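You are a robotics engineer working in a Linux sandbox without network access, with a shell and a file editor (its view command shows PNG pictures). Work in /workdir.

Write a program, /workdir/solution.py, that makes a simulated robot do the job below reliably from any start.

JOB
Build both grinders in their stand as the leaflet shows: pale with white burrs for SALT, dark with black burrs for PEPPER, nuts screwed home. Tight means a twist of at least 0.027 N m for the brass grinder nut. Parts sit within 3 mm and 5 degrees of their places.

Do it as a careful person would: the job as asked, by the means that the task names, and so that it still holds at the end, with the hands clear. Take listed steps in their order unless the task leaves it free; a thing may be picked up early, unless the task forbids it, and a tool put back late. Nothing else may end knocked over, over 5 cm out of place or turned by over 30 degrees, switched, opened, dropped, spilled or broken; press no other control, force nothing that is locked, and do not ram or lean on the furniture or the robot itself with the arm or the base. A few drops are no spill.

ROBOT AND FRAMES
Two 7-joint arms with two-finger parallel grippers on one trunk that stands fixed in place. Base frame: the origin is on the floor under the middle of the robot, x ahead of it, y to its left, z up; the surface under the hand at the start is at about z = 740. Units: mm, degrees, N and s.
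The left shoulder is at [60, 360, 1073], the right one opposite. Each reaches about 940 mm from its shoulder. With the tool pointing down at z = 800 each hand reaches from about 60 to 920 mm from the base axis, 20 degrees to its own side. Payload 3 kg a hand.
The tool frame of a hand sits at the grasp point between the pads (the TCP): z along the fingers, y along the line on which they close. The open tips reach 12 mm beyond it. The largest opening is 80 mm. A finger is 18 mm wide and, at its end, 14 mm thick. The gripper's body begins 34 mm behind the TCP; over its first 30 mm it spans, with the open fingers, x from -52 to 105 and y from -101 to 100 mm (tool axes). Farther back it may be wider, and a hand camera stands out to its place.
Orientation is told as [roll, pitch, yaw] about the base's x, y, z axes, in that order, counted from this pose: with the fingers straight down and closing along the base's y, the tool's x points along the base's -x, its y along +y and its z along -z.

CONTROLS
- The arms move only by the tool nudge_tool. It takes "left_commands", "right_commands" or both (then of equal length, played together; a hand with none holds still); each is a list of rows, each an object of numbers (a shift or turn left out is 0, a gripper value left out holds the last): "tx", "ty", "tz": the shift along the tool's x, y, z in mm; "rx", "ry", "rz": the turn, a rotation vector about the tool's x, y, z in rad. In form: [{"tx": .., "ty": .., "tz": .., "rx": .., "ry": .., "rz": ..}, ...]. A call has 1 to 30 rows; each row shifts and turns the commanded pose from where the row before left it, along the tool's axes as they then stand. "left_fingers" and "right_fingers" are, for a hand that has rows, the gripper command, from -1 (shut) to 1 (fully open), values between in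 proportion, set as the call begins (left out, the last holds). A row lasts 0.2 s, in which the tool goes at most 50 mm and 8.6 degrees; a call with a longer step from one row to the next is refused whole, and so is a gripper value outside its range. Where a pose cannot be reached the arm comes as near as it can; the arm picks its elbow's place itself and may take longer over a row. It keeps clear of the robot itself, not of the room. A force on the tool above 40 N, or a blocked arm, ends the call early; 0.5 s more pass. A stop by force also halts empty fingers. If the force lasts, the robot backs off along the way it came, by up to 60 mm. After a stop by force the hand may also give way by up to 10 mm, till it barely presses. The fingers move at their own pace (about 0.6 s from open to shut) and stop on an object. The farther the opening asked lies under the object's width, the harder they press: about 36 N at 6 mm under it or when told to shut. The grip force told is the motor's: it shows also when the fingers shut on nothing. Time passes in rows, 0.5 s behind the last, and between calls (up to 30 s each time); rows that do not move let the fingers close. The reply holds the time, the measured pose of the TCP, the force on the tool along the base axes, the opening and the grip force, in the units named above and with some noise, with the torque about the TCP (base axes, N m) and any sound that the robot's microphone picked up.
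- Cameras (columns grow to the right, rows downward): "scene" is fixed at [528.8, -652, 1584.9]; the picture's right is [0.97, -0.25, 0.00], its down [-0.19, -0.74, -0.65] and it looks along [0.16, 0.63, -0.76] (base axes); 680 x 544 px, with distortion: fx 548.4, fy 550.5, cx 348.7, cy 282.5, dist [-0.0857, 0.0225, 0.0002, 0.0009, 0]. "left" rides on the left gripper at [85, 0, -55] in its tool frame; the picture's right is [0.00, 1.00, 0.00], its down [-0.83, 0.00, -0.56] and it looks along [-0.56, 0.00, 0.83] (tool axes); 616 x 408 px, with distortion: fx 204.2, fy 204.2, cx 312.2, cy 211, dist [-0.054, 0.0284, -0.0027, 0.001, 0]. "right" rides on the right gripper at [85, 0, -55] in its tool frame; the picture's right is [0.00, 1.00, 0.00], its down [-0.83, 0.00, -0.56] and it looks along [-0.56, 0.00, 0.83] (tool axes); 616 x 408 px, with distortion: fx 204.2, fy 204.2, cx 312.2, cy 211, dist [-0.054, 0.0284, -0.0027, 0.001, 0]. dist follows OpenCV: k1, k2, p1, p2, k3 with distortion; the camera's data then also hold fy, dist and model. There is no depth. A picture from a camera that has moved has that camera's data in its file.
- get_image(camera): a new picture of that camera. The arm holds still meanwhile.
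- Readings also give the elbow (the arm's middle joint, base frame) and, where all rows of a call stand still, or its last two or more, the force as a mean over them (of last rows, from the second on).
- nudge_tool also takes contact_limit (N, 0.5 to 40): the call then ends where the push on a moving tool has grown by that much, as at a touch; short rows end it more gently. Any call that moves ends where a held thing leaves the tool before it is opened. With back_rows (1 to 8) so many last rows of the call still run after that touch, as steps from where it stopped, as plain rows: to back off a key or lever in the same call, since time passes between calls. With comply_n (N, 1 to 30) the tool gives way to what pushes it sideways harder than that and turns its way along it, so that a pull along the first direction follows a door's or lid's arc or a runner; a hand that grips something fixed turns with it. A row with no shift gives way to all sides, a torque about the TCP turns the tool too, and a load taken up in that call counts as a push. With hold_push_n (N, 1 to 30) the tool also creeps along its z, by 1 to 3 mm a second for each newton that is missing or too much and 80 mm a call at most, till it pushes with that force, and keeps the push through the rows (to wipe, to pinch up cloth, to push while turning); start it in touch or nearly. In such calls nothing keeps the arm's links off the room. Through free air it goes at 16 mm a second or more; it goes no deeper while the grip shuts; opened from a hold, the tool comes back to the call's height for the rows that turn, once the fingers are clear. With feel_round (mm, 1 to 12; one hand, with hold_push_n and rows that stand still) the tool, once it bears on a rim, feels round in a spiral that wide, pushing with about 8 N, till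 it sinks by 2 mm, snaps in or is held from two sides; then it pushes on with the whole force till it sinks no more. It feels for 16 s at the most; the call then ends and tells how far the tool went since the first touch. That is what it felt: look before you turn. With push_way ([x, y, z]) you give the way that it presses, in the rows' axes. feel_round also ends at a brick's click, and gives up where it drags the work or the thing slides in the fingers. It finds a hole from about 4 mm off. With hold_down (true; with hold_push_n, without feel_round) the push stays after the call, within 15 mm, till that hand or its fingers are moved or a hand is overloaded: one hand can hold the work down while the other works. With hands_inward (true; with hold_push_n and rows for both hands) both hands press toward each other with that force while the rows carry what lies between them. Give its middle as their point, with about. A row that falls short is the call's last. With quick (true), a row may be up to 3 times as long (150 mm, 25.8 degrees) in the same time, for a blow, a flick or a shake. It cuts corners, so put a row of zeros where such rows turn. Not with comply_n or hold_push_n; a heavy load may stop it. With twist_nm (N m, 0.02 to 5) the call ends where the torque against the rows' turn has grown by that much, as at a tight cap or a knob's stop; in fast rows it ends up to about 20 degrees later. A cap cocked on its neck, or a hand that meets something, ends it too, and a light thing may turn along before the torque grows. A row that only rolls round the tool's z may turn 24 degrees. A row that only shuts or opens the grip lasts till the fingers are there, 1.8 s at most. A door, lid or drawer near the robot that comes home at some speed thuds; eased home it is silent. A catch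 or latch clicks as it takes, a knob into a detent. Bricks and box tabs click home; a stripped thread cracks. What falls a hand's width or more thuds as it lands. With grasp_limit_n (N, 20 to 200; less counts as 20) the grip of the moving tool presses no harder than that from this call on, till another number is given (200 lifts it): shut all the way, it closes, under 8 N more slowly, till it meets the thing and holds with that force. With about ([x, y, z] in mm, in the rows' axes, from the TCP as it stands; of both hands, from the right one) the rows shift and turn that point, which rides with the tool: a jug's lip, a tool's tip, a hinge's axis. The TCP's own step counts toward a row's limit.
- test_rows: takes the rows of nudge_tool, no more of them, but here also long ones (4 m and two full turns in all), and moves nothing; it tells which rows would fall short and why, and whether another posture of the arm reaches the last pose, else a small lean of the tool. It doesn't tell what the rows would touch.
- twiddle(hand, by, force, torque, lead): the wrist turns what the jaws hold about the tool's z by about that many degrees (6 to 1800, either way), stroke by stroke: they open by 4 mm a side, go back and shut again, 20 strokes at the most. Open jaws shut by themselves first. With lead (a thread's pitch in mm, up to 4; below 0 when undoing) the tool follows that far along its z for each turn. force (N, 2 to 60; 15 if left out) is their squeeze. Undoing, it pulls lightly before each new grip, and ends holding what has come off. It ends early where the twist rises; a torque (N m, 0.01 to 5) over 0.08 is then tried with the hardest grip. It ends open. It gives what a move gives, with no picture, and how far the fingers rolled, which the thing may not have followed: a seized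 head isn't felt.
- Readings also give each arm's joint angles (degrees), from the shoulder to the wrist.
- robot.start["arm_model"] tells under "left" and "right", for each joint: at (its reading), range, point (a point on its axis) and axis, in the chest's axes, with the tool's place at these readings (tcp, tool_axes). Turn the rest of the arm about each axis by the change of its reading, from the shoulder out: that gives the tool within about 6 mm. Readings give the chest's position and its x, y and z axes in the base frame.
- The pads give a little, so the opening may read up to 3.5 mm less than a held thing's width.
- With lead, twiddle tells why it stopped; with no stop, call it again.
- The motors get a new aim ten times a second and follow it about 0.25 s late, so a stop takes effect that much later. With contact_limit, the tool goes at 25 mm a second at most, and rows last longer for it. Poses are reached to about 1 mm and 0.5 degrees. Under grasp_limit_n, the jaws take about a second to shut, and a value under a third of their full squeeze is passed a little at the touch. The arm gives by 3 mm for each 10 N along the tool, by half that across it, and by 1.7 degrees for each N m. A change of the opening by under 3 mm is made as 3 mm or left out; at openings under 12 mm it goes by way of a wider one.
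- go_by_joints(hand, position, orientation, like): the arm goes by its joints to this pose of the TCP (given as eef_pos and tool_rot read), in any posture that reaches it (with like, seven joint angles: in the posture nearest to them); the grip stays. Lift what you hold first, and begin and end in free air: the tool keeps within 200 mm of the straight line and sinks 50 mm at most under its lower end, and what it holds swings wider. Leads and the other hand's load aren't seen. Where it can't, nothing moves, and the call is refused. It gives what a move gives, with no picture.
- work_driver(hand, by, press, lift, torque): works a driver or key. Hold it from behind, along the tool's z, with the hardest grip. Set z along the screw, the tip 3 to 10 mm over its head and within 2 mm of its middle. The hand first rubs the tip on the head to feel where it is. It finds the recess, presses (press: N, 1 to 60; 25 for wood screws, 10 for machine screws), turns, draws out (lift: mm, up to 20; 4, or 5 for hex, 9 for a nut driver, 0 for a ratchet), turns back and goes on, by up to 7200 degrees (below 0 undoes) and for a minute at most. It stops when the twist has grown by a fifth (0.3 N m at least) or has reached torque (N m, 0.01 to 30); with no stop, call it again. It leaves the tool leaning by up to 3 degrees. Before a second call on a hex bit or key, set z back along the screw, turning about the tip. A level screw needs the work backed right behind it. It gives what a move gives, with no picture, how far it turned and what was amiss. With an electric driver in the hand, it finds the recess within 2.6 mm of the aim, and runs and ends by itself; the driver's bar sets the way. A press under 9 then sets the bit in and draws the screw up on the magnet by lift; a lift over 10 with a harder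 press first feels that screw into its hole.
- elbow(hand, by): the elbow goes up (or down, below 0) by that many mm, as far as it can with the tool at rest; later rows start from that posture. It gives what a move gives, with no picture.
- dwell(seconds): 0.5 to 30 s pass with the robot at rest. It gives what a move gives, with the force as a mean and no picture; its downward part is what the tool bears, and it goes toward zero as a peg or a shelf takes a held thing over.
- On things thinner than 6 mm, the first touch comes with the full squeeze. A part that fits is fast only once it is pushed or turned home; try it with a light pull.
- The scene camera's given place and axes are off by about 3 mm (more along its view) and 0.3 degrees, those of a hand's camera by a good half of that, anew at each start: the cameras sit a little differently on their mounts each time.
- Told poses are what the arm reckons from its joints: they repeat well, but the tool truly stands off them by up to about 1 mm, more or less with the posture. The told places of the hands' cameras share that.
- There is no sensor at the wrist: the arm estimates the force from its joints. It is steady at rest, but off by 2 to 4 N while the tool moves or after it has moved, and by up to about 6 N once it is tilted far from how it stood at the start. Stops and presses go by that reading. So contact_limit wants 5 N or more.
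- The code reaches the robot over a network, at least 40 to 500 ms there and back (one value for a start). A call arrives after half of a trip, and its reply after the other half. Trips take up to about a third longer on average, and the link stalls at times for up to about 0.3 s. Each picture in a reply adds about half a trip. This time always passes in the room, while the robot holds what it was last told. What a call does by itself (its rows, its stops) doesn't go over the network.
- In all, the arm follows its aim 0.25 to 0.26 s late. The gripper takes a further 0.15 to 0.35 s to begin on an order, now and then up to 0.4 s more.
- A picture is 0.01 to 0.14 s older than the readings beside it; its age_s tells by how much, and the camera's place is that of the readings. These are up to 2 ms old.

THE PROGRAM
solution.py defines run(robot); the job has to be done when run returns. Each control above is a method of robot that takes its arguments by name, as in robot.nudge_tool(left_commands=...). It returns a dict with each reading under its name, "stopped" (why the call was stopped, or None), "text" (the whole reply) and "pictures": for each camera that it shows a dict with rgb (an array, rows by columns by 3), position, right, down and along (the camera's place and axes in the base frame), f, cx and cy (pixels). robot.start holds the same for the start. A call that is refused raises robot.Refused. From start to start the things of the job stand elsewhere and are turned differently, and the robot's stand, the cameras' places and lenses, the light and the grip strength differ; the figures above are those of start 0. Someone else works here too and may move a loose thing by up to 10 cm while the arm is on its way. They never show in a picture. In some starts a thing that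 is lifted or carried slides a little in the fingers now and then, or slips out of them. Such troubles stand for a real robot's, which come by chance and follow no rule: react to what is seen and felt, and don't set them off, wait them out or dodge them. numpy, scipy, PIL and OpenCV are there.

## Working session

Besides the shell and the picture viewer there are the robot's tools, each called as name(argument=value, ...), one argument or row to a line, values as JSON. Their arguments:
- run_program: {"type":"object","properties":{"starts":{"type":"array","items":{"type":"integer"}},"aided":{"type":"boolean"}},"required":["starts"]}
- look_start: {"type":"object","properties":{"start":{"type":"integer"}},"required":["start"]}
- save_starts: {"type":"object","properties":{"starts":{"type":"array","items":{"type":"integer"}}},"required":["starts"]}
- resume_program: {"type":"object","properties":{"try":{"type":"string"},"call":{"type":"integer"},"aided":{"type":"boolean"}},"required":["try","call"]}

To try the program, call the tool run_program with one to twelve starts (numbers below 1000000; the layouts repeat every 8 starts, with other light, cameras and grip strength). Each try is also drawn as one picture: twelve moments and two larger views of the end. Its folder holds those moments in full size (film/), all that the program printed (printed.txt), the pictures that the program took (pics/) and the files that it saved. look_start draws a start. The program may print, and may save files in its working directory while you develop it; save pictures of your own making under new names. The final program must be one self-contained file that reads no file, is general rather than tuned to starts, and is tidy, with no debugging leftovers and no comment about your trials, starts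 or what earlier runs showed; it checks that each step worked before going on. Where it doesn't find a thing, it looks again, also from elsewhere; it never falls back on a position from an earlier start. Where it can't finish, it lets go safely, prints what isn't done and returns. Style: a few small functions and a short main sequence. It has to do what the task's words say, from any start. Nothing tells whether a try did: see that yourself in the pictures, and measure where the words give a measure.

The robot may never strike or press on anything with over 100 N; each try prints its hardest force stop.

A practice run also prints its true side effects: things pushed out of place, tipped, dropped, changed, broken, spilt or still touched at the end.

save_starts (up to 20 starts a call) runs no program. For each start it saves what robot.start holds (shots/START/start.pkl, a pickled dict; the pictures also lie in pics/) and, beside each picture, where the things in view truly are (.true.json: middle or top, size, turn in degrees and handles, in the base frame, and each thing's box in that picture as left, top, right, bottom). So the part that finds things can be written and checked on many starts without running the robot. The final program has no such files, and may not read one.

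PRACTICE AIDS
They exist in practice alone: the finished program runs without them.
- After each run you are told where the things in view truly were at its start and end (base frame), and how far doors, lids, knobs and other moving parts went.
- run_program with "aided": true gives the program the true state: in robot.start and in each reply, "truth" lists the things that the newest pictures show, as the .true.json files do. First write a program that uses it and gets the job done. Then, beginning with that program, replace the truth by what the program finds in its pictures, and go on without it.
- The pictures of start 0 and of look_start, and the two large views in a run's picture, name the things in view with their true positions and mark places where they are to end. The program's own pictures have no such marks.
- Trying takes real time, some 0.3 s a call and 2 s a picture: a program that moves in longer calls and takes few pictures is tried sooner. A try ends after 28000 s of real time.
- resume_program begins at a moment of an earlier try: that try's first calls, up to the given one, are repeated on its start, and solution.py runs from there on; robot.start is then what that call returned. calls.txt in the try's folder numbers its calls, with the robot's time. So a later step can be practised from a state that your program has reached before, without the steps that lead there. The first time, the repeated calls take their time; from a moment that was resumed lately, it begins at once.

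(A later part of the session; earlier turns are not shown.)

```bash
        say('     holds', arm.pose, arm.width, arm.read('gripper_force'), arm.read('joint angles'))  #D
        if not arm.holds(PARTS['crown'].width):
            raise Trouble('the crown is not held')
        yield
    finally:
        arm.grip(78, grasp_limit_n=200)
        arm.move(before, 15)
        arm.move(at_height(before, ALOFT), 25)
        arm.swing_to(at_height(arm.home, ALOFT), [0, 0, 0, 125, 0, 45, -180])


def turn_nut(arm, pose):
    """Turns the nut stroke by stroke until it is tight twice running. A leaning hand makes short strokes."""
    stroke = 150 if pose[4] < 4 else 50
    stops = 0
    for _ in range(3600 // stroke):
        arm.roll_to(pose, -stroke / 2 - arm.sign * (stroke - 50) / 2)
        stopped = arm.call('twiddle', hand=arm.side, by=stroke, lead=0.8, torque=0.07)
        note_nut(arm, _, stopped)  #D
        stops = stops + 1 if 'twist' in stopped else 0
        if stops == 2:
            return arm.roll_to(pose, 0)
    raise Trouble('it does not come tight')


def screw_down(arm, pose):
    """Brings the hand round the nut, screws it down, and looks whether it has sunk onto the crown."""
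    try:
        arm.travel(at_height(pose, 1040), width=34)
        arm.settle(at_height(pose, HIGH))
        arm.lower(pose[2], 3)
        lie, quality = locate([arm.look()], 'nut', upright(pose, PARTS['nut'].seat), [3 * X, 3 * Y])
        note('nut', arm, None, lie, quality)  #D
        say('     centre', lie[:2] - pose[:2])  #D
        if quality < 0.3:
            raise Trouble('it is not on the shaft')
        turn_nut(arm, np.r_[lie[:2], pose[2:]])
        lie, quality = locate([arm.look()], 'nut', shifted(lie, z=-3), [5 * Z])
        note('done', arm, None, lie, quality)  #D
        say('     nut at', lie[2])  #D
        if lie[2] > PARTS['nut'].seat - 2.5:
            raise Trouble('it is not down on the crown')
    finally:
        arm.grip(34)
        arm.rise(1040)
        arm.park()


def screw_home(bench, i):
    """One hand holds the crown while the other screws the nut down."""
    arm, helper = bench.arms_for(bench.pocket(i))
    bench.make_room_for(arm)
    bearing = arm.bearing(bench.pocket(i))
    arm.travel(arm.facing(np.r_[(bench.pocket(i) - 60 * turn(bearing)[:, 0])[:2], HIGH], 0, 15), width=34)
    view = arm.look()
    note('nutaxis', arm)  #D
    bench.sight_stand([view])
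    axis = bench.axis(view, i)
    arm.park()
    poses = [arm.facing(np.r_[axis[:2], 911], 30, lean) for lean in range(25)]
    to_other = (bench.yaw + 180 * i - bearing + 180) % 360 - 180
    with crown_held(helper, axis, bearing + to_other - np.clip(to_other, -90, 90)):
        screw_down(arm, next((pose for pose in poses if arm.spans(pose)), poses[-1]))
    bench.tight[i] = True


def close_grinder(bench, i):
    """Puts the nut on and screws it home; after a mishap it looks where the nut is and starts anew."""
    for _ in range(3):
        fit_part(bench, 'nut', i)
        try:
            return screw_home(bench, i)
        except Trouble as trouble:
            print(f'The nut for {NAMES[i]}: {trouble}')
            say('!! TROUBLE', trouble)  #D
            bench.built[i].remove('nut')
            bench.survey()


def build(bench):
    bench.survey()
    for kind in ('foot', 'shaft', 'ring', 'spring', 'body', 'crown'):
        for i in (1, 0) if kind == 'body' else (0, 1):
            fit_part(bench, kind, i)
    for i in (0, 1):
        close_grinder(bench, i)


def run(robot):
    bench = Bench(robot)
    try:
        build(bench)
    except (Trouble, robot.Refused) as trouble:
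        print('Stopped:', trouble)
    for arm in bench.arms:
        with contextlib.suppress(Trouble, robot.Refused):
            arm.park()
    for name, built, tight in zip(NAMES, bench.built, bench.tight):
        missing = [f'{kind} not fitted' for kind in PARTS if kind not in built] + ['nut not tight'] * (not tight)
        print(f'{name}:', ', '.join(missing) or 'built')
E
python - <<'E'
s=open('/workdir/dev/tail.py').read()
i=s.index('def note(tag'); j=s.index('def note_stand')
s=s[:i]+'''def note(tag, arm, carry=None, lie=None, q=None, slid=None, better=None):
    e = dict(tag=tag, side=arm.side, truth=arm.truth, pose=arm.pose, axes=arm.axes, width=arm.width, t=CLOCK[0], lie=lie, q=q, slid=slid, better=better, n=SHOTS[0] - 1)
    if carry: e.update(kind=carry.kind, i=carry.i, hold=carry.hold.copy(), slant=carry.slant)
    LOG.append(e); pickle.dump(LOG, open('log.pkl', 'wb')); SEEN[:] = arm.truth or []
    if lie is None: return
    kind = carry.kind if carry else 'nut'; m = middle_of(kind, lie)
    t = truly(arm.truth, TRUE[kind][carry.i if carry else 0], m)
    s = f'   {tag} q {q:.2f} w {arm.width}' + (f' tilt {lie[4]:.1f}' if abs(lie[4]) > 1.5 else '')
    if slid is not None and better > q + 0.06: s += f' slid {(slid - lie)[:3]} q {better:.2f} !! SLID'
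    if t:
        err = m - t['centre']
        s += f" err {err} t{t['tilt']}" + ' !! OFF' * bool(np.linalg.norm(err) > 4 or abs(t['tilt'] - abs(lie[4])) > 5)
    say(s)
def note_lie(key, lie, q, n):
    m = middle_of(key[0], lie); t = truly(SEEN, TRUE[key[0]][key[1]], m)
    say('   INSPECT', key, m, lie[3:], f'q {q:.2f} views {n}', t and f"err {m - t['centre']} true tilt {t['tilt']}")
def note_survey(bench, q):
    T = [t for e in LOG[-12:] for t in e['truth'] or []]
    errs = {k: round(float(np.linalg.norm(np.subtract(t['centre'][:2], middle_of(k[0], b)[:2]))), 1) for k, b in bench.loose.items() if (t := truly(T, TRUE[k[0]][k[1]], middle_of(k[0], b)))}
    say('SURVEY stand', bench.middle, round(bench.yaw, 1), round(q, 2), 'max err', max(errs.values(), default=0), 'clutter', len(bench.clutter), *[f'!! MISSING {k}' for k in bench.missing()], *[f'!! WRONG {k} {v}' for k, v in errs.items() if v > 5])
'''+s[j:]
s=s.replace("SEEN = []","SEEN = []; SHOTS = [0]")
open('/workdir/dev/tail.py','w').write(s)
s=open('/workdir/dev/arm.py').read()
s=s.replace("self.truth = reply.get('truth')  #D","self.truth = reply.get('truth'); SHOTS[0] += 1  #D")
open('/workdir/dev/arm.py','w').write(s)
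E
sh dev/build.sh; python -c "import solution"; wc -l solution.py; cat dev/kin.py
```

```text
1228 solution.py
import numpy as np, pickle
from scipy.spatial.transform import Rotation as Rot
R0=np.diag([-1.,1,-1])
class Kin:
    def __init__(s,m,chest):
        s.at=np.radians(m['at']); s.lim=np.radians(m['range']); s.pt=np.array(m['point'])+chest
        s.ax=np.array(m['axis']); s.ax/=np.linalg.norm(s.ax,axis=1)[:,None]; s.tcp=np.array(m['tcp'])+chest
        s.R=np.array(m['tool_axes']).T
    def fk(s,q):
        R=np.eye(3);t=np.zeros(3);P=[];A=[]
        Rs=Rot.from_rotvec(s.ax*(q-s.at)[:,None]).as_matrix()
        for i in range(7):
            P.append(R@s.pt[i]+t);A.append(R@s.ax[i])
            t=t+R@(s.pt[i]-Rs[i]@s.pt[i]);R=R@Rs[i]
        return R@s.tcp+t,R@s.R,np.array(P),np.array(A)
    def ik(s,p,R,q0,n=60):
        q=q0.copy()
        for _ in range(n):
            pp,RR,P,A=s.fk(q)
            e=np.r_[(p-pp)/300,Rot.from_matrix(R@RR.T).as_rotvec()]
            if np.linalg.norm(e)<3e-4: break
            J=np.r_[np.cross(A,pp-P).T/300,A.T]
            d=J.T@np.linalg.solve(J@J.T+1e-3*np.eye(6),e)
            d*=min(1,0.3/np.abs(d).max())
            q=np.clip(q+d,s.lim[:,0],s.lim[:,1])
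        return q,np.linalg.norm(e)*300
def tool(tilt,head,flip):
    """fingers lean by tilt toward heading head; flip: camera on far/top side"""
    return Rot.from_euler('ZY',[head,-tilt],degrees=True).as_matrix()@R0@(np.diag([-1.,-1,1]) if flip else np.eye(3))
if __name__=='__main__':
    s=pickle.load(open('/workdir/shots/0/start.pkl','rb'))
    K={h:Kin(s['arm_model'][h],np.array([0,0,1073.])) for h in ('left','right')}
    np.set_printoptions(precision=0,suppress=True,linewidth=200)
    for h,p in [('left',(815,1,900)),('left',(815,1,790)),('left',(795,-95,900)),('left',(795,-95,830)),('left',(945,264,810)),('left',(945,264,940)),('left',(620,236,757)),('right',(903,-173,880)),('right',(815,50,900)),('right',(600,-200,757)),('right',(740,-390,757))]:
      for tilt in (0,15,30,45,57,75):
        for head in (0,np.degrees(np.arctan2(p[1]-(360 if h=='left' else -360),p[0]-60))):
          k=K[h];q0=k.at.copy();q0[6]=-np.pi*.9
          q,e=k.ik(np.array(p,float),tool(tilt,head,1),q0,200)
          print(h,p,tilt,round(head),np.degrees(q),round(e,1),end='   |  ')
        print()
```

```bash
cd /workdir && cat dev/build.sh && wc -l dev/see.py dev/arm.py dev/job.py dev/tail.py && cat dev/see.py
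```

```text
cd /workdir
cat dev/see.py dev/arm.py dev/job.py dev/tail.py > solution.py
  419 dev/see.py
  193 dev/arm.py
  567 dev/job.py
   49 dev/tail.py
 1228 total
import contextlib
import functools
import itertools
from typing import NamedTuple

import cv2
import numpy as np
from scipy.spatial.transform import Rotation

TABLE = 740.0
X, Y, Z, ROLL, PITCH, YAW = np.eye(6)


class Part(NamedTuple):
    """How a part is handled. The heights are those of its underside."""
    width: float  # where it is gripped
    tips: float  # how far above its underside the fingertips are
    entry: float  # where it meets what it goes onto
    stop: float  # how far down a straight push takes it
    seat: float  # where it ends
    leans: tuple  # least, best and greatest lean of the hand


PARTS = {
    'foot': Part(54, 9.5, 762, 754, 754, (0, 10, 30)),
    'shaft': Part(7, 104, 770, 759, 759, (0, 25, 45)),
    'ring': Part(34, 3.5, 902, 862, 770, (0, 20, 40)),
    'spring': Part(14, 4.5, 902, 860, 785, (0, 20, 40)),
    'body': Part(50, 70, 776, 770, 770, (45, 45, 45)),
    'crown': Part(52, 9, 902, 890, 853, (0, 15, 40)),
    'nut': Part(20, 3.5, 902, 897.5, 897.5, (0, 15, 40)),
}

# For a part that has fallen over: the tilts at which it can lie, and the heights along it where it can be gripped.
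RESTS = {
    'foot': (0, 90, 180), 'shaft': (60, 70, 80, 87, 94, 102), 'ring': (0, 90), 'spring': (0, 90), 'body': (0, 92, 180),
    'crown': (0, 39, 60, 90, 115, 138, 180), 'nut': (0, 46, 89, 135, 180),
}
GRIPS = {
    'foot': (9,), 'shaft': (45, 65, 85, 105, 120), 'ring': (9, 13), 'spring': (11, 15), 'body': (10, 51, 80),
    'crown': (22,), 'nut': (8, 11),
}

# Half sections of the round parts: (radius, height), up the outside and down the bore.
PROFILE = {
    'foot': [(27, 0), (27, 16), (21, 16), (21, 22), (18, 22), (18, 16), (5, 16), (5, 0)],
    'shaft': [(4, 0), (4, 14), (12, 14), (7.4, 29), (3.8, 29), (3.8, 131), (3, 131), (3, 142), (0, 142), (0, 0)],
    'ring': [(16.6, 0), (16.6, 18), (13.2, 18), (13.2, 0)],
    'spring': [(7, 0), (7, 22), (5.4, 22), (5.4, 0)],
    'body': [(27, 0), (27, 19), (21.5, 46), (21.5, 57), (25, 80), (24.5, 90), (12.5, 90), (12.5, 30), (23, 20), (23, 0)],
    'crown': [(11, 0), (11, 7), (20.5, 7), (26.7, 17.7), (26.7, 27), (23.8, 32), (14.4, 39), (4.5, 39), (3.7, 0)],
    'nut': [(5.5, 0), (5.5, 4), (10, 4), (10, 12.8), (6.3, 16), (0, 16), (0, 9), (3, 9), (3, 0)],
}
POCKET = [(39, 0), (39, 22), (27.5, 22), (27.5, 14), (0, 14), (0, 0)]
POCKETS = np.array([(-50, 0, 0), (50, 0, 0)])

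# Colours against the table top: (lightness, warmth, yellowness).
TINT = {
    'table': (-0.15, -0.02, 0), 'stand': (0.09, 0.34, -0.01), 'block': (-0.4, 0.92, 0.04), 'steel': (0.02, 0.25, -0.03),
    'white': (0.25, 0.3, -0.01), 'black': (-1.9, -0.1, -0.02), 'dusky': (-1.15, 0.15, -0.03),
    'pale': (-0.05, 0.75, 0.05), 'dark': (-0.85, 0.65, -0.07), 'brass': (-0.2, 1.2, 0.24),
}

# How each part looks from above: rings of (inner radius, outer radius, colour).
LOOKS = {
    'foot': 2 * [[(7, 25, 'steel'), (20, 26, 'solid'), (30, 35, 'table')]],
    'shaft': [[(0, 9, burr), (16, 22, 'block')] for burr in ('white', 'dusky')],
    'ring': [[(13, 16, 'white'), (0, 8, 'dusky'), (20, 25, 'table')], [(0, 12, 'black'), (20, 25, 'table')]],
    'spring': 2 * [[(0, 5, 'dusky'), (9, 15, 'table')]],
    'body': [[(0, 22, wood), (22, 27, 'solid'), (31, 36, 'table')] for wood in ('pale', 'dark')],
    'crown': [[(0, 22, wood), (22, 27, 'solid'), (30, 35, 'table')] for wood in ('pale', 'dark')],
    'nut': 2 * [[(0, 7, 'brass'), (13, 18, 'table')]],
}
CELL = 2.0
GRID = np.stack(np.meshgrid(np.arange(560, 1060, CELL), np.arange(-540, 540, CELL), TABLE, indexing='ij'), -1)[:, :, 0]


def turn(degrees):
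    return Rotation.from_euler('z', degrees, degrees=True).as_matrix()


def slanted(heading, tilt):
    """Axes whose z is tilted toward heading. A lie is [x, y, z, heading, tilt] of a part's underside and axis."""
    return Rotation.from_euler('ZY', [heading, tilt], degrees=True).as_matrix()


def upright(place, height, heading=0):
    return np.r_[place[:2], height, heading, 0]


def size(kind):
    """Radius and height of a part."""
    return np.max(PROFILE[kind], axis=0)


def middle_of(kind, lie):
    return lie[:3] + slanted(*lie[3:])[:, 2] * size(kind)[1] / 2


def resting(kind, spot, heading, tilt):
    """The lie of a part on the table with its middle over spot."""
    lie = np.array([0, 0, TABLE - (PROFILE[kind] @ slanted(0, abs(tilt))[2, ::2]).min(), heading, tilt])
    lie[:2] = spot[:2] - middle_of(kind, lie)[:2]
    return lie


@functools.cache
def sections(kind):
    """(radius, height) at short steps up the outside of a part."""
    outside = np.array(PROFILE[kind][:np.argmax(PROFILE[kind], axis=0)[1] + 1], float)
    return np.vstack([np.linspace(a, b, int((b - a)[1] / 6) + 2) for a, b in itertools.pairwise(outside)])


def columns(kind, lie, least=0):
    """Upright cylinders (x, y, radius, top) that cover a part, or its sections of at least this radius."""
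    axes = slanted(*lie[3:])
    radius, height = sections(kind)[sections(kind)[:, 0] >= least].T
    narrow = np.maximum(radius * abs(axes[2, 2]), 3)
    side = np.linspace(-1, 1, 11)[:, None] * (radius - narrow)
    x, y, z = np.moveaxis(lie[:3] + side[..., None] * axes[:, 1] + height[:, None] * axes[:, 2], -1, 0)
    top = z + abs(axes[2, 0]) * np.sqrt(radius ** 2 - side ** 2)
    return np.unique(np.stack([x, y, narrow + 0 * x, top], -1).reshape(-1, 4).round(1), axis=0)


def gaps(points, obstacles):
    """How far each point is from the nearest of the upright cylinders (x, y, radius, top)."""
    beside = np.hypot(points[:, :1] - obstacles[:, 0], points[:, 1:2] - obstacles[:, 1]) - obstacles[:, 2]
    return np.maximum(beside, points[:, 2:3] - obstacles[:, 3]).min(1, initial=np.inf)


def hand_boxes(opening):
    """Fingertips, finger bases, palm, fittings, camera and wrist as (low, high) corners in the tool frame."""
    gap = opening / 2
    finger = np.array([[(-10, gap, -8), (9, gap + 14, 12)], [(-11, gap + 6, -34), (11, gap + 27, -8)]])
    rest = [[(-22, -103, -65), (22, 103, -34)], [(-31, -103, -103), (31, 103, -65)], [(-52, -17, -73), (-28, 17, -37)],
            [(78, -15, -78), (110, 15, -43)], [(30, -6, -90), (80, 6, -60)], [(-45, -92, -175), (45, 92, -103)],
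            [(-75, -75, -260), (75, 75, -175)]]
    return np.vstack([finger, np.sort(finger * [1, -1, 1], axis=1), rest])


class View:
    """A picture of a hand camera, with the place of the hand that took it."""

    def __init__(self, picture, tcp, axes, opening, offset):
        self.picture, self.tcp, self.axes, self.opening = picture, tcp, axes, opening
        self.eye = np.array(picture['position']) + axes @ offset
        self.screens = []  # level discs (x, y, z, radius) that hide what lies behind them
        self.frame = np.array([picture['right'], picture['down'], picture['along']])
        image = cv2.GaussianBlur(picture['rgb'].astype(np.float32), (0, 0), 0.6) + 3
        blueness = image[..., 2] / image[..., 0]
        self.image = image / np.median(image[blueness >= np.quantile(blueness, 0.7)], axis=0)

    def project(self, points):
        p, (k1, k2, p1, p2, k3) = self.picture, self.picture['dist']
        local = (points - self.eye) @ self.frame.T
        x, y = np.moveaxis(local[..., :2] / np.maximum(local[..., 2:], 1), -1, 0)
        r2 = x * x + y * y
        bend = 1 + r2 * (k1 + r2 * (k2 + r2 * k3)) + 2 * (p1 * y + p2 * x)
        return np.stack([(x * bend + p2 * r2) * p['f'] + p['cx'], (y * bend + p1 * r2) * p['fy'] + p['cy']], -1)

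    def shows(self, points):
        """Which points lie in the picture, and not behind the fingers, the palm or one of the screens."""
        pixels = self.project(points)
        seen = ((pixels > 4) & (pixels < np.array(self.image.shape[1::-1]) - 5)).all(-1)
        eye, ray = (self.eye - self.tcp) @ self.axes, (points - self.eye) @ self.axes + 1e-9
        for low, high in hand_boxes(self.opening)[:5]:
            a, b = (low - self.opening / 40 - eye) / ray, (high + self.opening / 40 - eye) / ray
            seen &= np.minimum(a, b).max(-1).clip(0) > np.maximum(a, b).min(-1).clip(max=1)
        for *middle, radius in self.screens:
            share = (middle[2] - self.eye[2]) / (points[..., 2:] - self.eye[2])
            seen &= np.linalg.norm(self.eye + share * (points - self.eye) - middle, axis=-1) > radius
        return seen

    def colour(self, pixels):
        return cv2.remap(self.image, pixels.astype(np.float32), None, cv2.INTER_LINEAR)

    def tint(self, points):
        mix = [[1 / 3, 1, -0.5], [1 / 3, 0, 1], [1 / 3, -1, -0.5]]
        return np.log(self.colour(self.project(points)).clip(0.01)) @ mix


def likeness(tints, name):
    spread = np.add((0.45, 0.12, 0.07), 0.12 * np.abs(TINT[name]))
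    return np.exp(-0.5 * (((tints - TINT[name]) / spread) ** 2).sum(-1))


def segments(*corners):
    """Edge samples (point, direction) along a chain of straight lines."""
    edges = []
    for a, b in itertools.pairwise(np.array(corners, float)):
        length = np.linalg.norm(b - a)
        along = np.arange(0.5, length, max(1.2, length / 60))[:, None] / length
        edges.append(np.c_[a + along * (b - a), 0 * along + (b - a) / length])
    return np.vstack(edges)


def creases(profile, eye):
    """Edge samples (point, direction) on the silhouette and the sharp rims of a round part, as seen from eye."""
    shape = np.array([profile[-1], *profile, profile[0]], float)
    angle = np.linspace(0, 2 * np.pi, 72, endpoint=False)
    outward = np.c_[np.cos(angle), np.sin(angle), 0 * angle]
    around = np.cross([0, 0, 1], outward)
    points = shape[:, :1, None] * outward + shape[:, 1:, None] * [0, 0, 1]
    normal = np.cross(around, np.diff(points, axis=0))
    normal /= np.linalg.norm(normal, axis=-1, keepdims=True)
    facing = ((eye - points[:-1]) * normal).sum(-1) > 0
    sharp = (normal[1:] * normal[:-1]).sum(-1) < 0.78
    thinned = np.arange(72) % np.where(shape[1:-1, :1] < 0.4 * shape[:, 0].max(), 2, 1) == 0
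    i, j = np.nonzero(thinned & ((facing[1:] != facing[:-1]) | (facing[1:] & sharp)))
    sides = [segments(*points[k + 1:k + 3, n]) for k, n in np.argwhere(facing[1:] != np.roll(facing[1:], 1, 1))]
    edges = np.vstack([np.c_[points[i + 1, j], around[j]], *sides])
    return edges[edges[:, :2].any(1)]


def outline(profiles, eye):
    """The edge samples that eye can see of round parts on one axis."""
    edges = np.vstack([creases(profile, eye) for profile in profiles])
    solid = np.zeros((400, 80), np.uint8)
    for profile in profiles:
        cv2.fillPoly(solid, [np.int32(2 * np.array(profile) + 0.5)], 1)
    ray = eye - edges[:, :3]
    path = edges[:, :3] + np.arange(1, 90)[:, None, None] * ray / np.linalg.norm(ray, axis=1)[:, None]
    cells = np.float32(2 * np.dstack([np.hypot(path[..., 0], path[..., 1]), path[..., 2]]))
    return edges[~cv2.remap(cv2.erode(solid, np.ones((3, 3))), cells, None, cv2.INTER_NEAREST).any(0)]


def contrast(view, edges, base, moves, soft=0.25):
    """For each small move (shift, turn) of the edges about base, how plainly the picture shows each edge sample."""
    if len(edges) < 10:
        return np.zeros((len(moves), 0))
    run = view.project(base + edges[:, :3] + edges[:, 3:]) - view.project(base + edges[:, :3])
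    across = 0.8 * run[:, ::-1] * [1, -1] / np.linalg.norm(run, axis=1)[:, None]
    turned = edges[:, :3] @ Rotation.from_rotvec(-moves[:, 3:], degrees=True).as_matrix()
    pixels = view.project(base + turned + moves[:, None, :3])
    step = np.linalg.norm(view.colour(pixels + across) - view.colour(pixels - across), axis=-1)
    return step / (step + soft)


def search(score, ways, steps):
    """The best mix of the given ways, each used between -1 and 1 times, and its score."""
    grid = np.array(list(itertools.product(np.linspace(-1, 1, 2 * steps + 1), repeat=len(ways)))) @ ways
    near = np.array(list(itertools.product((0, -1, 1), repeat=len(ways)))) @ ways / steps
    best = grid[score(grid).argmax()]
    for size in 0.7 ** np.arange(2, 10):
        values = score(best + size * near)
        best = best + size * near[values.argmax()]
    return best, values.max()


def fit(views, edges_for, base, ways, steps=8):
    """The move that lays a thing's edges best on the pictures, and how well (0 to 1)."""
    models = [(view, edges_for(view.eye - base)) for view in views]
    models = [(view, edges[view.shows(base + edges[:, :3])]) for view, edges in models]

    def score(moves):
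        marks = np.hstack([contrast(view, edges, base, moves) for view, edges in models])
        return marks.sum(1) / max(marks.shape[1], 40)

    return search(score, np.array(ways), steps)


def part_edges(kind, lie, eye):
    """The edge samples of a part that eye can see, both counted from the part's middle."""
    axes, half = slanted(*lie[3:]), Z * size(kind)[1] / 2
    return (outline([PROFILE[kind]], eye @ axes + half[:3]) - half) @ np.kron(np.eye(2), axes.T)


def locate(views, kind, lie, ways, steps=8):
    """How a part lies, looked for round lie in the given ways (X is along its heading), and the fit."""
    middle, headed = middle_of(kind, lie), np.kron(np.eye(2), turn(lie[3]))
    move, quality = fit(views, functools.partial(part_edges, kind, lie), middle, ways @ headed.T, steps)
    lie = lie + np.r_[0, 0, 0, move @ YAW, move @ headed @ PITCH]
    lie[:3] += middle + move[:3] - middle_of(kind, lie)
    return lie, quality


def examine(views, kind, spot, heading):
    """Tries all the ways in which a part can rest at spot, and returns the best lie and its fit."""
    def evidence(found):
        lie, quality = found
        return (quality - 0.2) * sum(len(part_edges(kind, lie, view.eye - middle_of(kind, lie))) for view in views) ** 0.5

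    length = size(kind)[1]
    turns = range(0, 360, 15) if length < 50 else (-8, 0, 8, 172, 180, 188)
    lies = [resting(kind, spot, heading + angle, tilt) for tilt in RESTS[kind] for angle in (turns if tilt % 180 else [0])]
    rough = sorted((locate(views, kind, lie, [max(7, length / 7) * X, 7 * Y, 5 * YAW], 3) for lie in lies), key=evidence)
    slid = [locate(views, kind, lie, [np.r_[slanted(0, lie[4])[:, 2], 0, 0, 0] * length / 3], 20) for lie, _ in rough[-6:]]
    lie, quality = max((locate(views, kind, lie, [2 * X, 2 * Y, 2 * Z, 3 * PITCH, 3 * YAW], 1) for lie, _ in slid), key=evidence)
    return resting(kind, middle_of(kind, lie), 0, 0) if abs(lie[4]) < 20 else lie, quality


def camera_offset(view):
    """How far the camera sits off its told place, in the tool frame, from where it sees the finger pads."""
    pad = np.array([(8.5, 2, 9.3), (8.5, 9.5, 9.3), (8.5, 9.5, -4.8), (-10.6, 9.5, -4.8), (-10.6, 0, -4.8)])
    pad[:, 1] += view.opening / 2
    edges = np.vstack([segments(*(pad * [1, side, 1]) @ view.axes.T) for side in (1, -1)])
    move, _ = search(lambda moves: contrast(view, edges, view.tcp, moves, 0.6).mean(1), 7 * np.array([X, Y, Z]), 9)
    return -move[:3] @ view.axes


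def plan_view(views, height):
    """A level cut through the things from straight above: a map for each colour, and for where there is anything."""
    layers, cells = [], GRID + (0, 0, height)
    for view in views:
        ray = cells - view.eye
        seen = view.shows(cells) & (np.hypot(ray[..., 0], ray[..., 1]) < -1.05 * ray[..., 2])
        layers.append(np.where(seen[..., None], view.tint(cells), np.nan))
    layers = np.ma.masked_invalid(layers)
    tints, hidden = np.ma.median(layers, axis=0).filled(0), likeness(layers, 'table') < 0.3
    plan = {name: likeness(tints, name) for name in TINT}
    plan['hidden'] = hidden.mean(0).filled(0)  # the share of the pictures that do not show bare table
    plan['solid'] = 1.0 * (plan['hidden'] == 1)
    plan['table'] = 1 - plan['solid']
    return plan


def covered(obstacles, margin):
    """The map of the cells that lie within margin of the upright cylinders."""
    mask = np.zeros(GRID.shape[:2])
    for x, y, radius, _ in np.int32((obstacles + (-GRID[0, 0, 0], -GRID[0, 0, 1], margin, 0)) / CELL + 0.5).tolist():
        cv2.circle(mask, (y, x), radius, 1, -1)
    return mask


def match(plan, patches):
    """How well each cell fits the middle of a pattern of (mask, colour) patches."""
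    return np.prod([cv2.filter2D(plan[tint], -1, mask / mask.sum()).clip(0) for mask, tint in patches], axis=0)


def stack_edges(kinds, eye):
    """The edge samples of a pocket of the stand with these parts in their places."""
    edges = outline([POCKET] + [np.add(PROFILE[kind], (0, PARTS[kind].seat - TABLE)) for kind in kinds], eye)
    return edges[np.hypot(edges[:, 0], edges[:, 1]) < 30]


def fit_stand(views, middle, yaw, built):
    """The stand's middle and direction, from its rim and from what is built in its pockets, and the fit."""
    rim = segments(*[turn(yaw) @ (105 * u, 44 * v, 22) for u, v in ((1, 1), (-1, 1), (-1, -1), (1, -1), (1, 1))])
    pockets = POCKETS @ turn(yaw).T

    def edges_for(eye):
        return np.vstack([rim] + [stack_edges(kinds, eye - at) + np.r_[at, 0, 0, 0] for kinds, at in zip(built, pockets)])

    move, quality = fit(views, edges_for, middle, [6 * X, 6 * Y, 3 * YAW], 4)
    return middle + move[:3], yaw + move[5], quality


def find_stand(views, plan, built):
    """The stand's middle, the direction from its SALT pocket (white dot) to its PEPPER pocket, and the fit."""
    cells = np.stack(np.mgrid[-64:65, -64:65], -1) * CELL
    found = []
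    for yaw in range(0, 180, 4):
        u, v = np.moveaxis(abs(cells @ turn(yaw)[:2, :2]), -1, 0)
        beyond = np.maximum(u - 105, v - 44)
        score = match(plan, [((beyond < -2) & (np.hypot(u - 50, v) > 31), 'stand'), (abs(beyond - 7) < 4, 'table')])
        found.append((score.max(), yaw, score.argmax()))
    _, yaw, cell = max(found)
    middle, yaw, _ = fit_stand(views, GRID.reshape(-1, 3)[cell], yaw, [[], []])

    def marks(yaw):
        dots = middle + np.array([[(-92, -31, 22), (92, -31, 22)]]) @ turn(yaw).T
        return np.median([view.tint(dots)[0, :, 0] @ [1, -1] for view in views if view.shows(dots).all()] or 0)

    return fit_stand(views, middle, max((yaw, yaw - 180), key=marks), built)


def nearest(views, place, count=4):
    return sorted(views, key=lambda view: np.linalg.norm(view.eye - place[:3]))[:count]


def peaks(score, least):
    """The cells of the highest peaks of a map."""
    for _ in range(4):
        cell = np.unravel_index(score.argmax(), score.shape)
        if score[cell] > least:
            yield cell
        score = score * (np.linalg.norm(GRID - GRID[cell], axis=-1) > 25)


def seen_standing(views, plan, kind, i):
    """The likeliest places where a part stands, as (merit, lie)."""
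    radius = np.hypot(*np.mgrid[-22:23, -22:23]) * CELL
    score = match(plan, [((radius >= inner) & (radius <= outer), tint) for inner, outer, tint in LOOKS[kind][i]])
    for cell in peaks(score, 0.14):
        lie = upright(GRID[cell], TABLE + 7 * (kind == 'shaft'))
        lie, quality = locate(nearest(views, lie), kind, lie, [7 * X, 7 * Y], 5)
        if quality > 0.38:
            yield quality * score[cell], lie


def seen_lying(views, plan, known, kind, i):
    """The likeliest places where a part lies, outside the map of what is known, as (merit, lie)."""
    fresh = (plan['hidden'] - known).clip(0)
    maps = {'colour': plan[LOOKS[kind][i][0][2]], 'fresh': fresh, 'free': 1 - fresh}
    cells, scores = np.mgrid[-42:43, -42:43, :1].reshape(3, -1).T * CELL, []
    for heading in range(0, 360, 6):
        lie = resting(kind, np.zeros(2), heading, 90)
        whole, bulk = (gaps(cells, columns(kind, lie, least)).reshape(85, 85) for least in (0, size(kind)[0] / 2))
        scores.append(match(maps, [(bulk < 0, 'colour'), (whole < 0, 'fresh'), (abs(whole - 9) < 3, 'free')]))
    score, heading = np.max(scores, axis=0), 6 * np.argmax(scores, axis=0)
    for cell in peaks(score, 0.04):
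        lie, quality = examine(nearest(views, GRID[cell]), kind, GRID[cell], heading[cell])
        if quality > 0.35:
            yield quality * score[cell], lie


def gone(view, kind, lie):
    """Whether the picture plainly shows bare table where a part was."""
    radius, height = max(PROFILE[kind])
    points = lie[:3] + [slanted(*lie[3:]) @ turn(angle) @ (0.7 * radius, 0, height) for angle in range(0, 360, 15)]
    ray = lie[:3] - view.eye
    plain = np.hypot(*ray[:2]) < -ray[2] and view.shows(points).all()
    return plain and (likeness(view.tint(points[None]), 'table') > 0.4).mean() > 0.65


def present(views, kind, lie, span=2):
    """Whether the pictures show a part in this lie."""
    views = nearest(views, lie)
    return locate(views, kind, lie, [span * X, span * Y, span * Z], 2)[1] > 0.33 and not gone(views[0], kind, lie)
```

```bash
cd /workdir && cat dev/arm.py dev/tail.py
```

```text
CLEAR = 915.0  # nothing on the table is as tall as this
HIGH = 945.0  # where an empty hand travels
REACH = 710.0  # from shoulder to wrist


class Trouble(Exception):
    """A step did not work."""


def frame(heading, lean):
    """Tool axes with the camera on the side of heading and the fingers leaning that way."""
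    return slanted(heading, -lean) * [1, -1, -1]


@functools.cache
def hand_points(opening):
    points = []
    for low, high in hand_boxes(opening):
        step = 8 + abs(high[2]) / 8
        points += itertools.product(*[np.linspace(a, b, int((b - a) / step) + 2) for a, b in zip(low, high)])
    return np.array(points)


def depth(lean):
    """How far the hand reaches below the TCP."""
    return -(hand_points(0) @ frame(0, lean)[2]).min()


def shifted(pose, x=0, y=0, z=0, heading=0):
    return pose + [x, y, z, heading, 0]


def at_height(pose, z):
    return np.r_[pose[:2], z, pose[3:]]


def row(shift, axes, ahead):
    """The row that shifts a tool with these axes by shift (base frame) and turns it to the axes ahead."""
    values = np.r_[shift @ axes, Rotation.from_matrix(axes.T @ ahead).as_rotvec()]
    return dict(zip(('tx', 'ty', 'tz', 'rx', 'ry', 'rz'), values.tolist()))


class Arm:
    """One arm with its hand camera. A pose is [x, y, z, heading, lean] of the TCP."""

    def __init__(self, robot, side, readings):
        self.robot, self.side, self.readings = robot, side, readings
        self.sign = 1 if side == 'left' else -1
        self.shoulder = np.array([60, 360 * self.sign, 1073])
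        self.home = np.array([580, 400 * self.sign, 1000, 0, 10.0])
        picture = robot.start['pictures'][side]
        self.mount = (picture['position'] - self.read('eef_pos')) @ self.axes
        self.offset = camera_offset(View(picture, self.read('eef_pos'), self.axes, self.width, np.zeros(3)))

    def read(self, name):
        return np.array(self.readings[f'{self.side}_{name}'], float)

    @property
    def width(self):
        return float(self.read('grip_width'))

    @property
    def axes(self):
        return Rotation.from_euler('xyz', self.read('tool_rot'), degrees=True).as_matrix() * [-1, 1, -1]

    @property
    def pose(self):
        place, axes = self.read('eef_pos'), self.axes
        least = self.bearing(place) + 110 * self.sign - 180
        heading = (np.degrees(np.arctan2(axes[0, 1], -axes[1, 1])) - least) % 360 + least
        return np.r_[place, heading, np.degrees(np.arctan2(axes[2, 0], -axes[2, 2]))]

    def bearing(self, place):
        return np.degrees(np.arctan2(place[1] - self.shoulder[1], place[0] - self.shoulder[0]))

    def facing(self, place, angle, lean):
        """The pose at place with its heading angle degrees outward of the line from the shoulder."""
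        return np.r_[place[:3], self.bearing(place) + self.sign * angle, lean]

    def wrist(self, pose):
        along = frame(*pose[3:])[:, 2]
        behind = pose[:3] - 210 * along
        aside = np.cross(along, np.cross(self.shoulder - behind, along))
        return behind + 88 * aside / np.linalg.norm(aside)

    def spans(self, *poses):
        return all(np.linalg.norm(self.wrist(pose) - self.shoulder) < REACH for pose in poses)

    def room(self, pose, opening, obstacles):
        """How far hand and wrist stay from the obstacles, up to 15 mm; 0 if the pose is out of reach or too low."""
        if not self.spans(pose) or pose[2] - depth(pose[4]) < TABLE + 1:
            return 0
        near = obstacles[np.linalg.norm(obstacles[:, :2] - pose[:2], axis=1) < 240]
        points = hand_points(round(opening)) @ frame(*pose[3:]).T + pose[:3]
        points = points[points[:, 2] < near[:, 3].max(initial=0) + 15]
        return min(gaps(points, near).min(initial=15), gaps(self.wrist(pose)[None], obstacles)[0] - 60)

    def look(self):
        reply = self.robot.get_image(camera=self.side)
        self.truth = reply.get('truth'); SHOTS[0] += 1  #D
        picture = reply['pictures'][self.side]
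        return View(picture, picture['position'] - self.axes @ self.mount, self.axes, self.width, self.offset)

    def call(self, control, **arguments):
        """Runs a control and returns why it stopped, if it did."""
        self.readings.update(getattr(self.robot, control)(**arguments))
        trace(self, control, arguments)  #D
        stopped = self.readings['stopped'] or ''
        if 'left the tool' in stopped:
            raise Trouble(f'it slipped out of the {self.side} hand')
        return stopped

    def nudge(self, rows, width=None, **options):
        if width is not None:
            options[self.side + '_fingers'] = min(width, 80) / 40 - 1
        return self.call('nudge_tool', **{self.side + '_commands': rows}, **options)

    def play(self, rows, **options):
        for first in range(0, len(rows), 30):
            if self.nudge(rows[first:first + 30], **options):
                return

    def rows(self, path, step=40, swing=7):
        """Rows of at most step mm and swing degrees that lead through the poses of path."""
        last, axes, rows = self.pose, self.axes, []
        for goal in path:
            count = int(max(np.linalg.norm((goal - last)[:3]) / step, np.linalg.norm((goal - last)[3:]) / swing)) + 1
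            for pose in np.linspace(last, goal, count + 1)[1:]:
                rows.append(row((goal - last)[:3] / count, axes, frame(*pose[3:])))
                axes = frame(*pose[3:])
            last = goal
        return rows

    def reaches(self, path):
        return 'short' not in self.robot.test_rows(**{self.side + '_commands': self.rows(path, 900, 60)})['text']

    def move(self, goal, step=40, **options):
        for _ in range(2):
            self.play(self.rows([goal], step) + [{}], **options)
            if np.linalg.norm(self.pose - goal) < 6:
                return
        raise Trouble(f'the {self.side} hand does not get to {goal[:3].round()}')

    def settle(self, goal):
        for _ in range(4):
            self.move(goal, 20)
            if np.linalg.norm((self.pose - goal)[:2]) < 0.35:
                return

    def rise(self, height=HIGH):
        height = max(height, CLEAR + 10 + depth(self.pose[4]))
        if self.pose[2] < height - 3:
            self.move(at_height(self.pose, height), 25)

    def travel(self, goal, **options):
        self.rise(goal[2])
        self.move(goal, 35, **options)

    def lower(self, height, step=1.5):
        """Goes straight down to height or to a light touch, and tells how far above height it is then."""
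        way = height - self.pose[2]
        count = int(abs(way) / step) + 1
        self.play(count * [row(Z[:3] * way / count, self.axes, self.axes)], contact_limit=7)
        return self.pose[2] - height

    def roll_to(self, pose, roll):
        """Spins the open hand back to pose, rolled about the fingers by roll degrees."""
        axes = frame(*pose[3:]) @ turn(roll)
        angle = Rotation.from_matrix(self.axes.T @ axes).as_rotvec(degrees=True)[2]
        count = int(abs(angle) / 20) + 1
        spun = self.axes @ turn(angle)
        self.nudge(count * [{'rz': np.radians(angle) / count}] + [row((pose - self.pose)[:3], spun, axes)])

    def press(self, push, rows, **options):
        return self.nudge(rows, hold_push_n=push, push_way=(-self.axes[2]).tolist(), **options)

    def grip(self, width, **options):
        for _ in range(2):
            self.nudge([{}], width, **options)

    def holds(self, width, slack=3.5):
        return abs(self.width - width + 1) < slack and self.read('gripper_force') > 12

    def swing_to(self, pose, joints):
        """Goes by the joints to a pose that needs another posture of the arm."""
        angles = Rotation.from_matrix(frame(*pose[3:]) * [-1, 1, -1]).as_euler('xyz', degrees=True)
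        self.call('go_by_joints', hand=self.side, position=pose[:3].tolist(), orientation=angles.tolist(), like=joints)

    def park(self):
        if np.linalg.norm(self.pose - self.home) > 8:
            self.travel(self.home)


import pickle
np.set_printoptions(precision=1, suppress=True, linewidth=200)
LOG = []; CLOCK = [0]
TRUE = {'foot':['grinder foot']*2,'shaft':['white burr shaft','black burr shaft'],'ring':['white burr ring','black burr ring'],'spring':['grinder spring']*2,'body':['pale grinder body','dark grinder body'],'crown':['pale grinder crown','dark grinder crown'],'nut':['brass grinder nut']*2}
SEEN = []; SHOTS = [0]
def say(*a):
    with open('dev.txt', 'a') as f: print(f'{CLOCK[0]:.0f}', *a, file=f)
def trace(arm, c, a):
    r = arm.readings; CLOCK[0] = r['t']
    if r['stopped'] and not ('contact_limit' in a and 'as much as was asked' in r['stopped']) and c != 'twiddle': say('     !! stop', c, r['stopped'][:150])
    for l in r['text'].split('\n'):
        if 'sound' in l.lower() or 'heard' in l.lower(): say('     !! sound', l[:120])
def truly(truth, name, near):
    c = [t for t in truth or [] if t['name'] == name]
    return min(c, key=lambda t: np.linalg.norm(np.subtract(t['centre'][:2], near[:2]))) if c else None
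def note(tag, arm, carry=None, lie=None, q=None, slid=None, better=None):
    e = dict(tag=tag, side=arm.side, truth=arm.truth, pose=arm.pose, axes=arm.axes, width=arm.width, t=CLOCK[0], lie=lie, q=q, slid=slid, better=better, n=SHOTS[0] - 1)
    if carry: e.update(kind=carry.kind, i=carry.i, hold=carry.hold.copy(), slant=carry.slant)
    LOG.append(e); pickle.dump(LOG, open('log.pkl', 'wb')); SEEN[:] = arm.truth or []
    if lie is None: return
    kind = carry.kind if carry else 'nut'; m = middle_of(kind, lie)
    t = truly(arm.truth, TRUE[kind][carry.i if carry else 0], m)
    s = f'   {tag} q {q:.2f} w {arm.width}' + (f' tilt {lie[4]:.1f}' if abs(lie[4]) > 1.5 else '')
    if slid is not None and better > q + 0.06: s += f' slid {(slid - lie)[:3]} q {better:.2f} !! SLID'
    if t:
        err = m - t['centre']
        s += f" err {err} t{t['tilt']}" + ' !! OFF' * bool(np.linalg.norm(err) > 4 or abs(t['tilt'] - abs(lie[4])) > 5)
    say(s)
def note_lie(key, lie, q, n):
    m = middle_of(key[0], lie); t = truly(SEEN, TRUE[key[0]][key[1]], m)
    say('   INSPECT', key, m, lie[3:], f'q {q:.2f} views {n}', t and f"err {m - t['centre']} true tilt {t['tilt']}")
def note_survey(bench, q):
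    T = [t for e in LOG[-12:] for t in e['truth'] or []]
    errs = {k: round(float(np.linalg.norm(np.subtract(t['centre'][:2], middle_of(k[0], b)[:2]))), 1) for k, b in bench.loose.items() if (t := truly(T, TRUE[k[0]][k[1]], middle_of(k[0], b)))}
    say('SURVEY stand', bench.middle, round(bench.yaw, 1), round(q, 2), 'max err', max(errs.values(), default=0), 'clutter', len(bench.clutter), *[f'!! MISSING {k}' for k in bench.missing()], *[f'!! WRONG {k} {v}' for k, v in errs.items() if v > 5])
def note_stand(bench, middle, yaw, q):
    say('     stand', (middle - bench.middle)[:2], round(yaw - bench.yaw, 1), round(q, 2))
def note_axis(carry, axis):
    t = truly(SEEN, 'grinder foot', axis)
    if t and carry.kind != 'foot': say('     axis-foot', axis[:2] - t['centre'][:2])
def note_nut(arm, k, stopped):
    r = arm.readings; s = ''
    if (k % 8 == 0 or stopped) and arm.truth:
        arm.look(); note('turn', arm); n = truly(SEEN, 'brass grinder nut', arm.pose)
        c = min([t for t in SEEN if 'crown' in t['name']], key=lambda t: np.linalg.norm(np.subtract(t['centre'][:2], arm.pose[:2])), default=None)
        s = f"nut {n and (n['centre'], n['yaw'], n['tilt'], n['foot_top_z'])} crown {c and (c['centre'], c['yaw'], c['tilt'])}"
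    if s or stopped: say('     twiddle', k, r.get('fingers rolled'), stopped and stopped[:40], arm.pose[:3], s)
```

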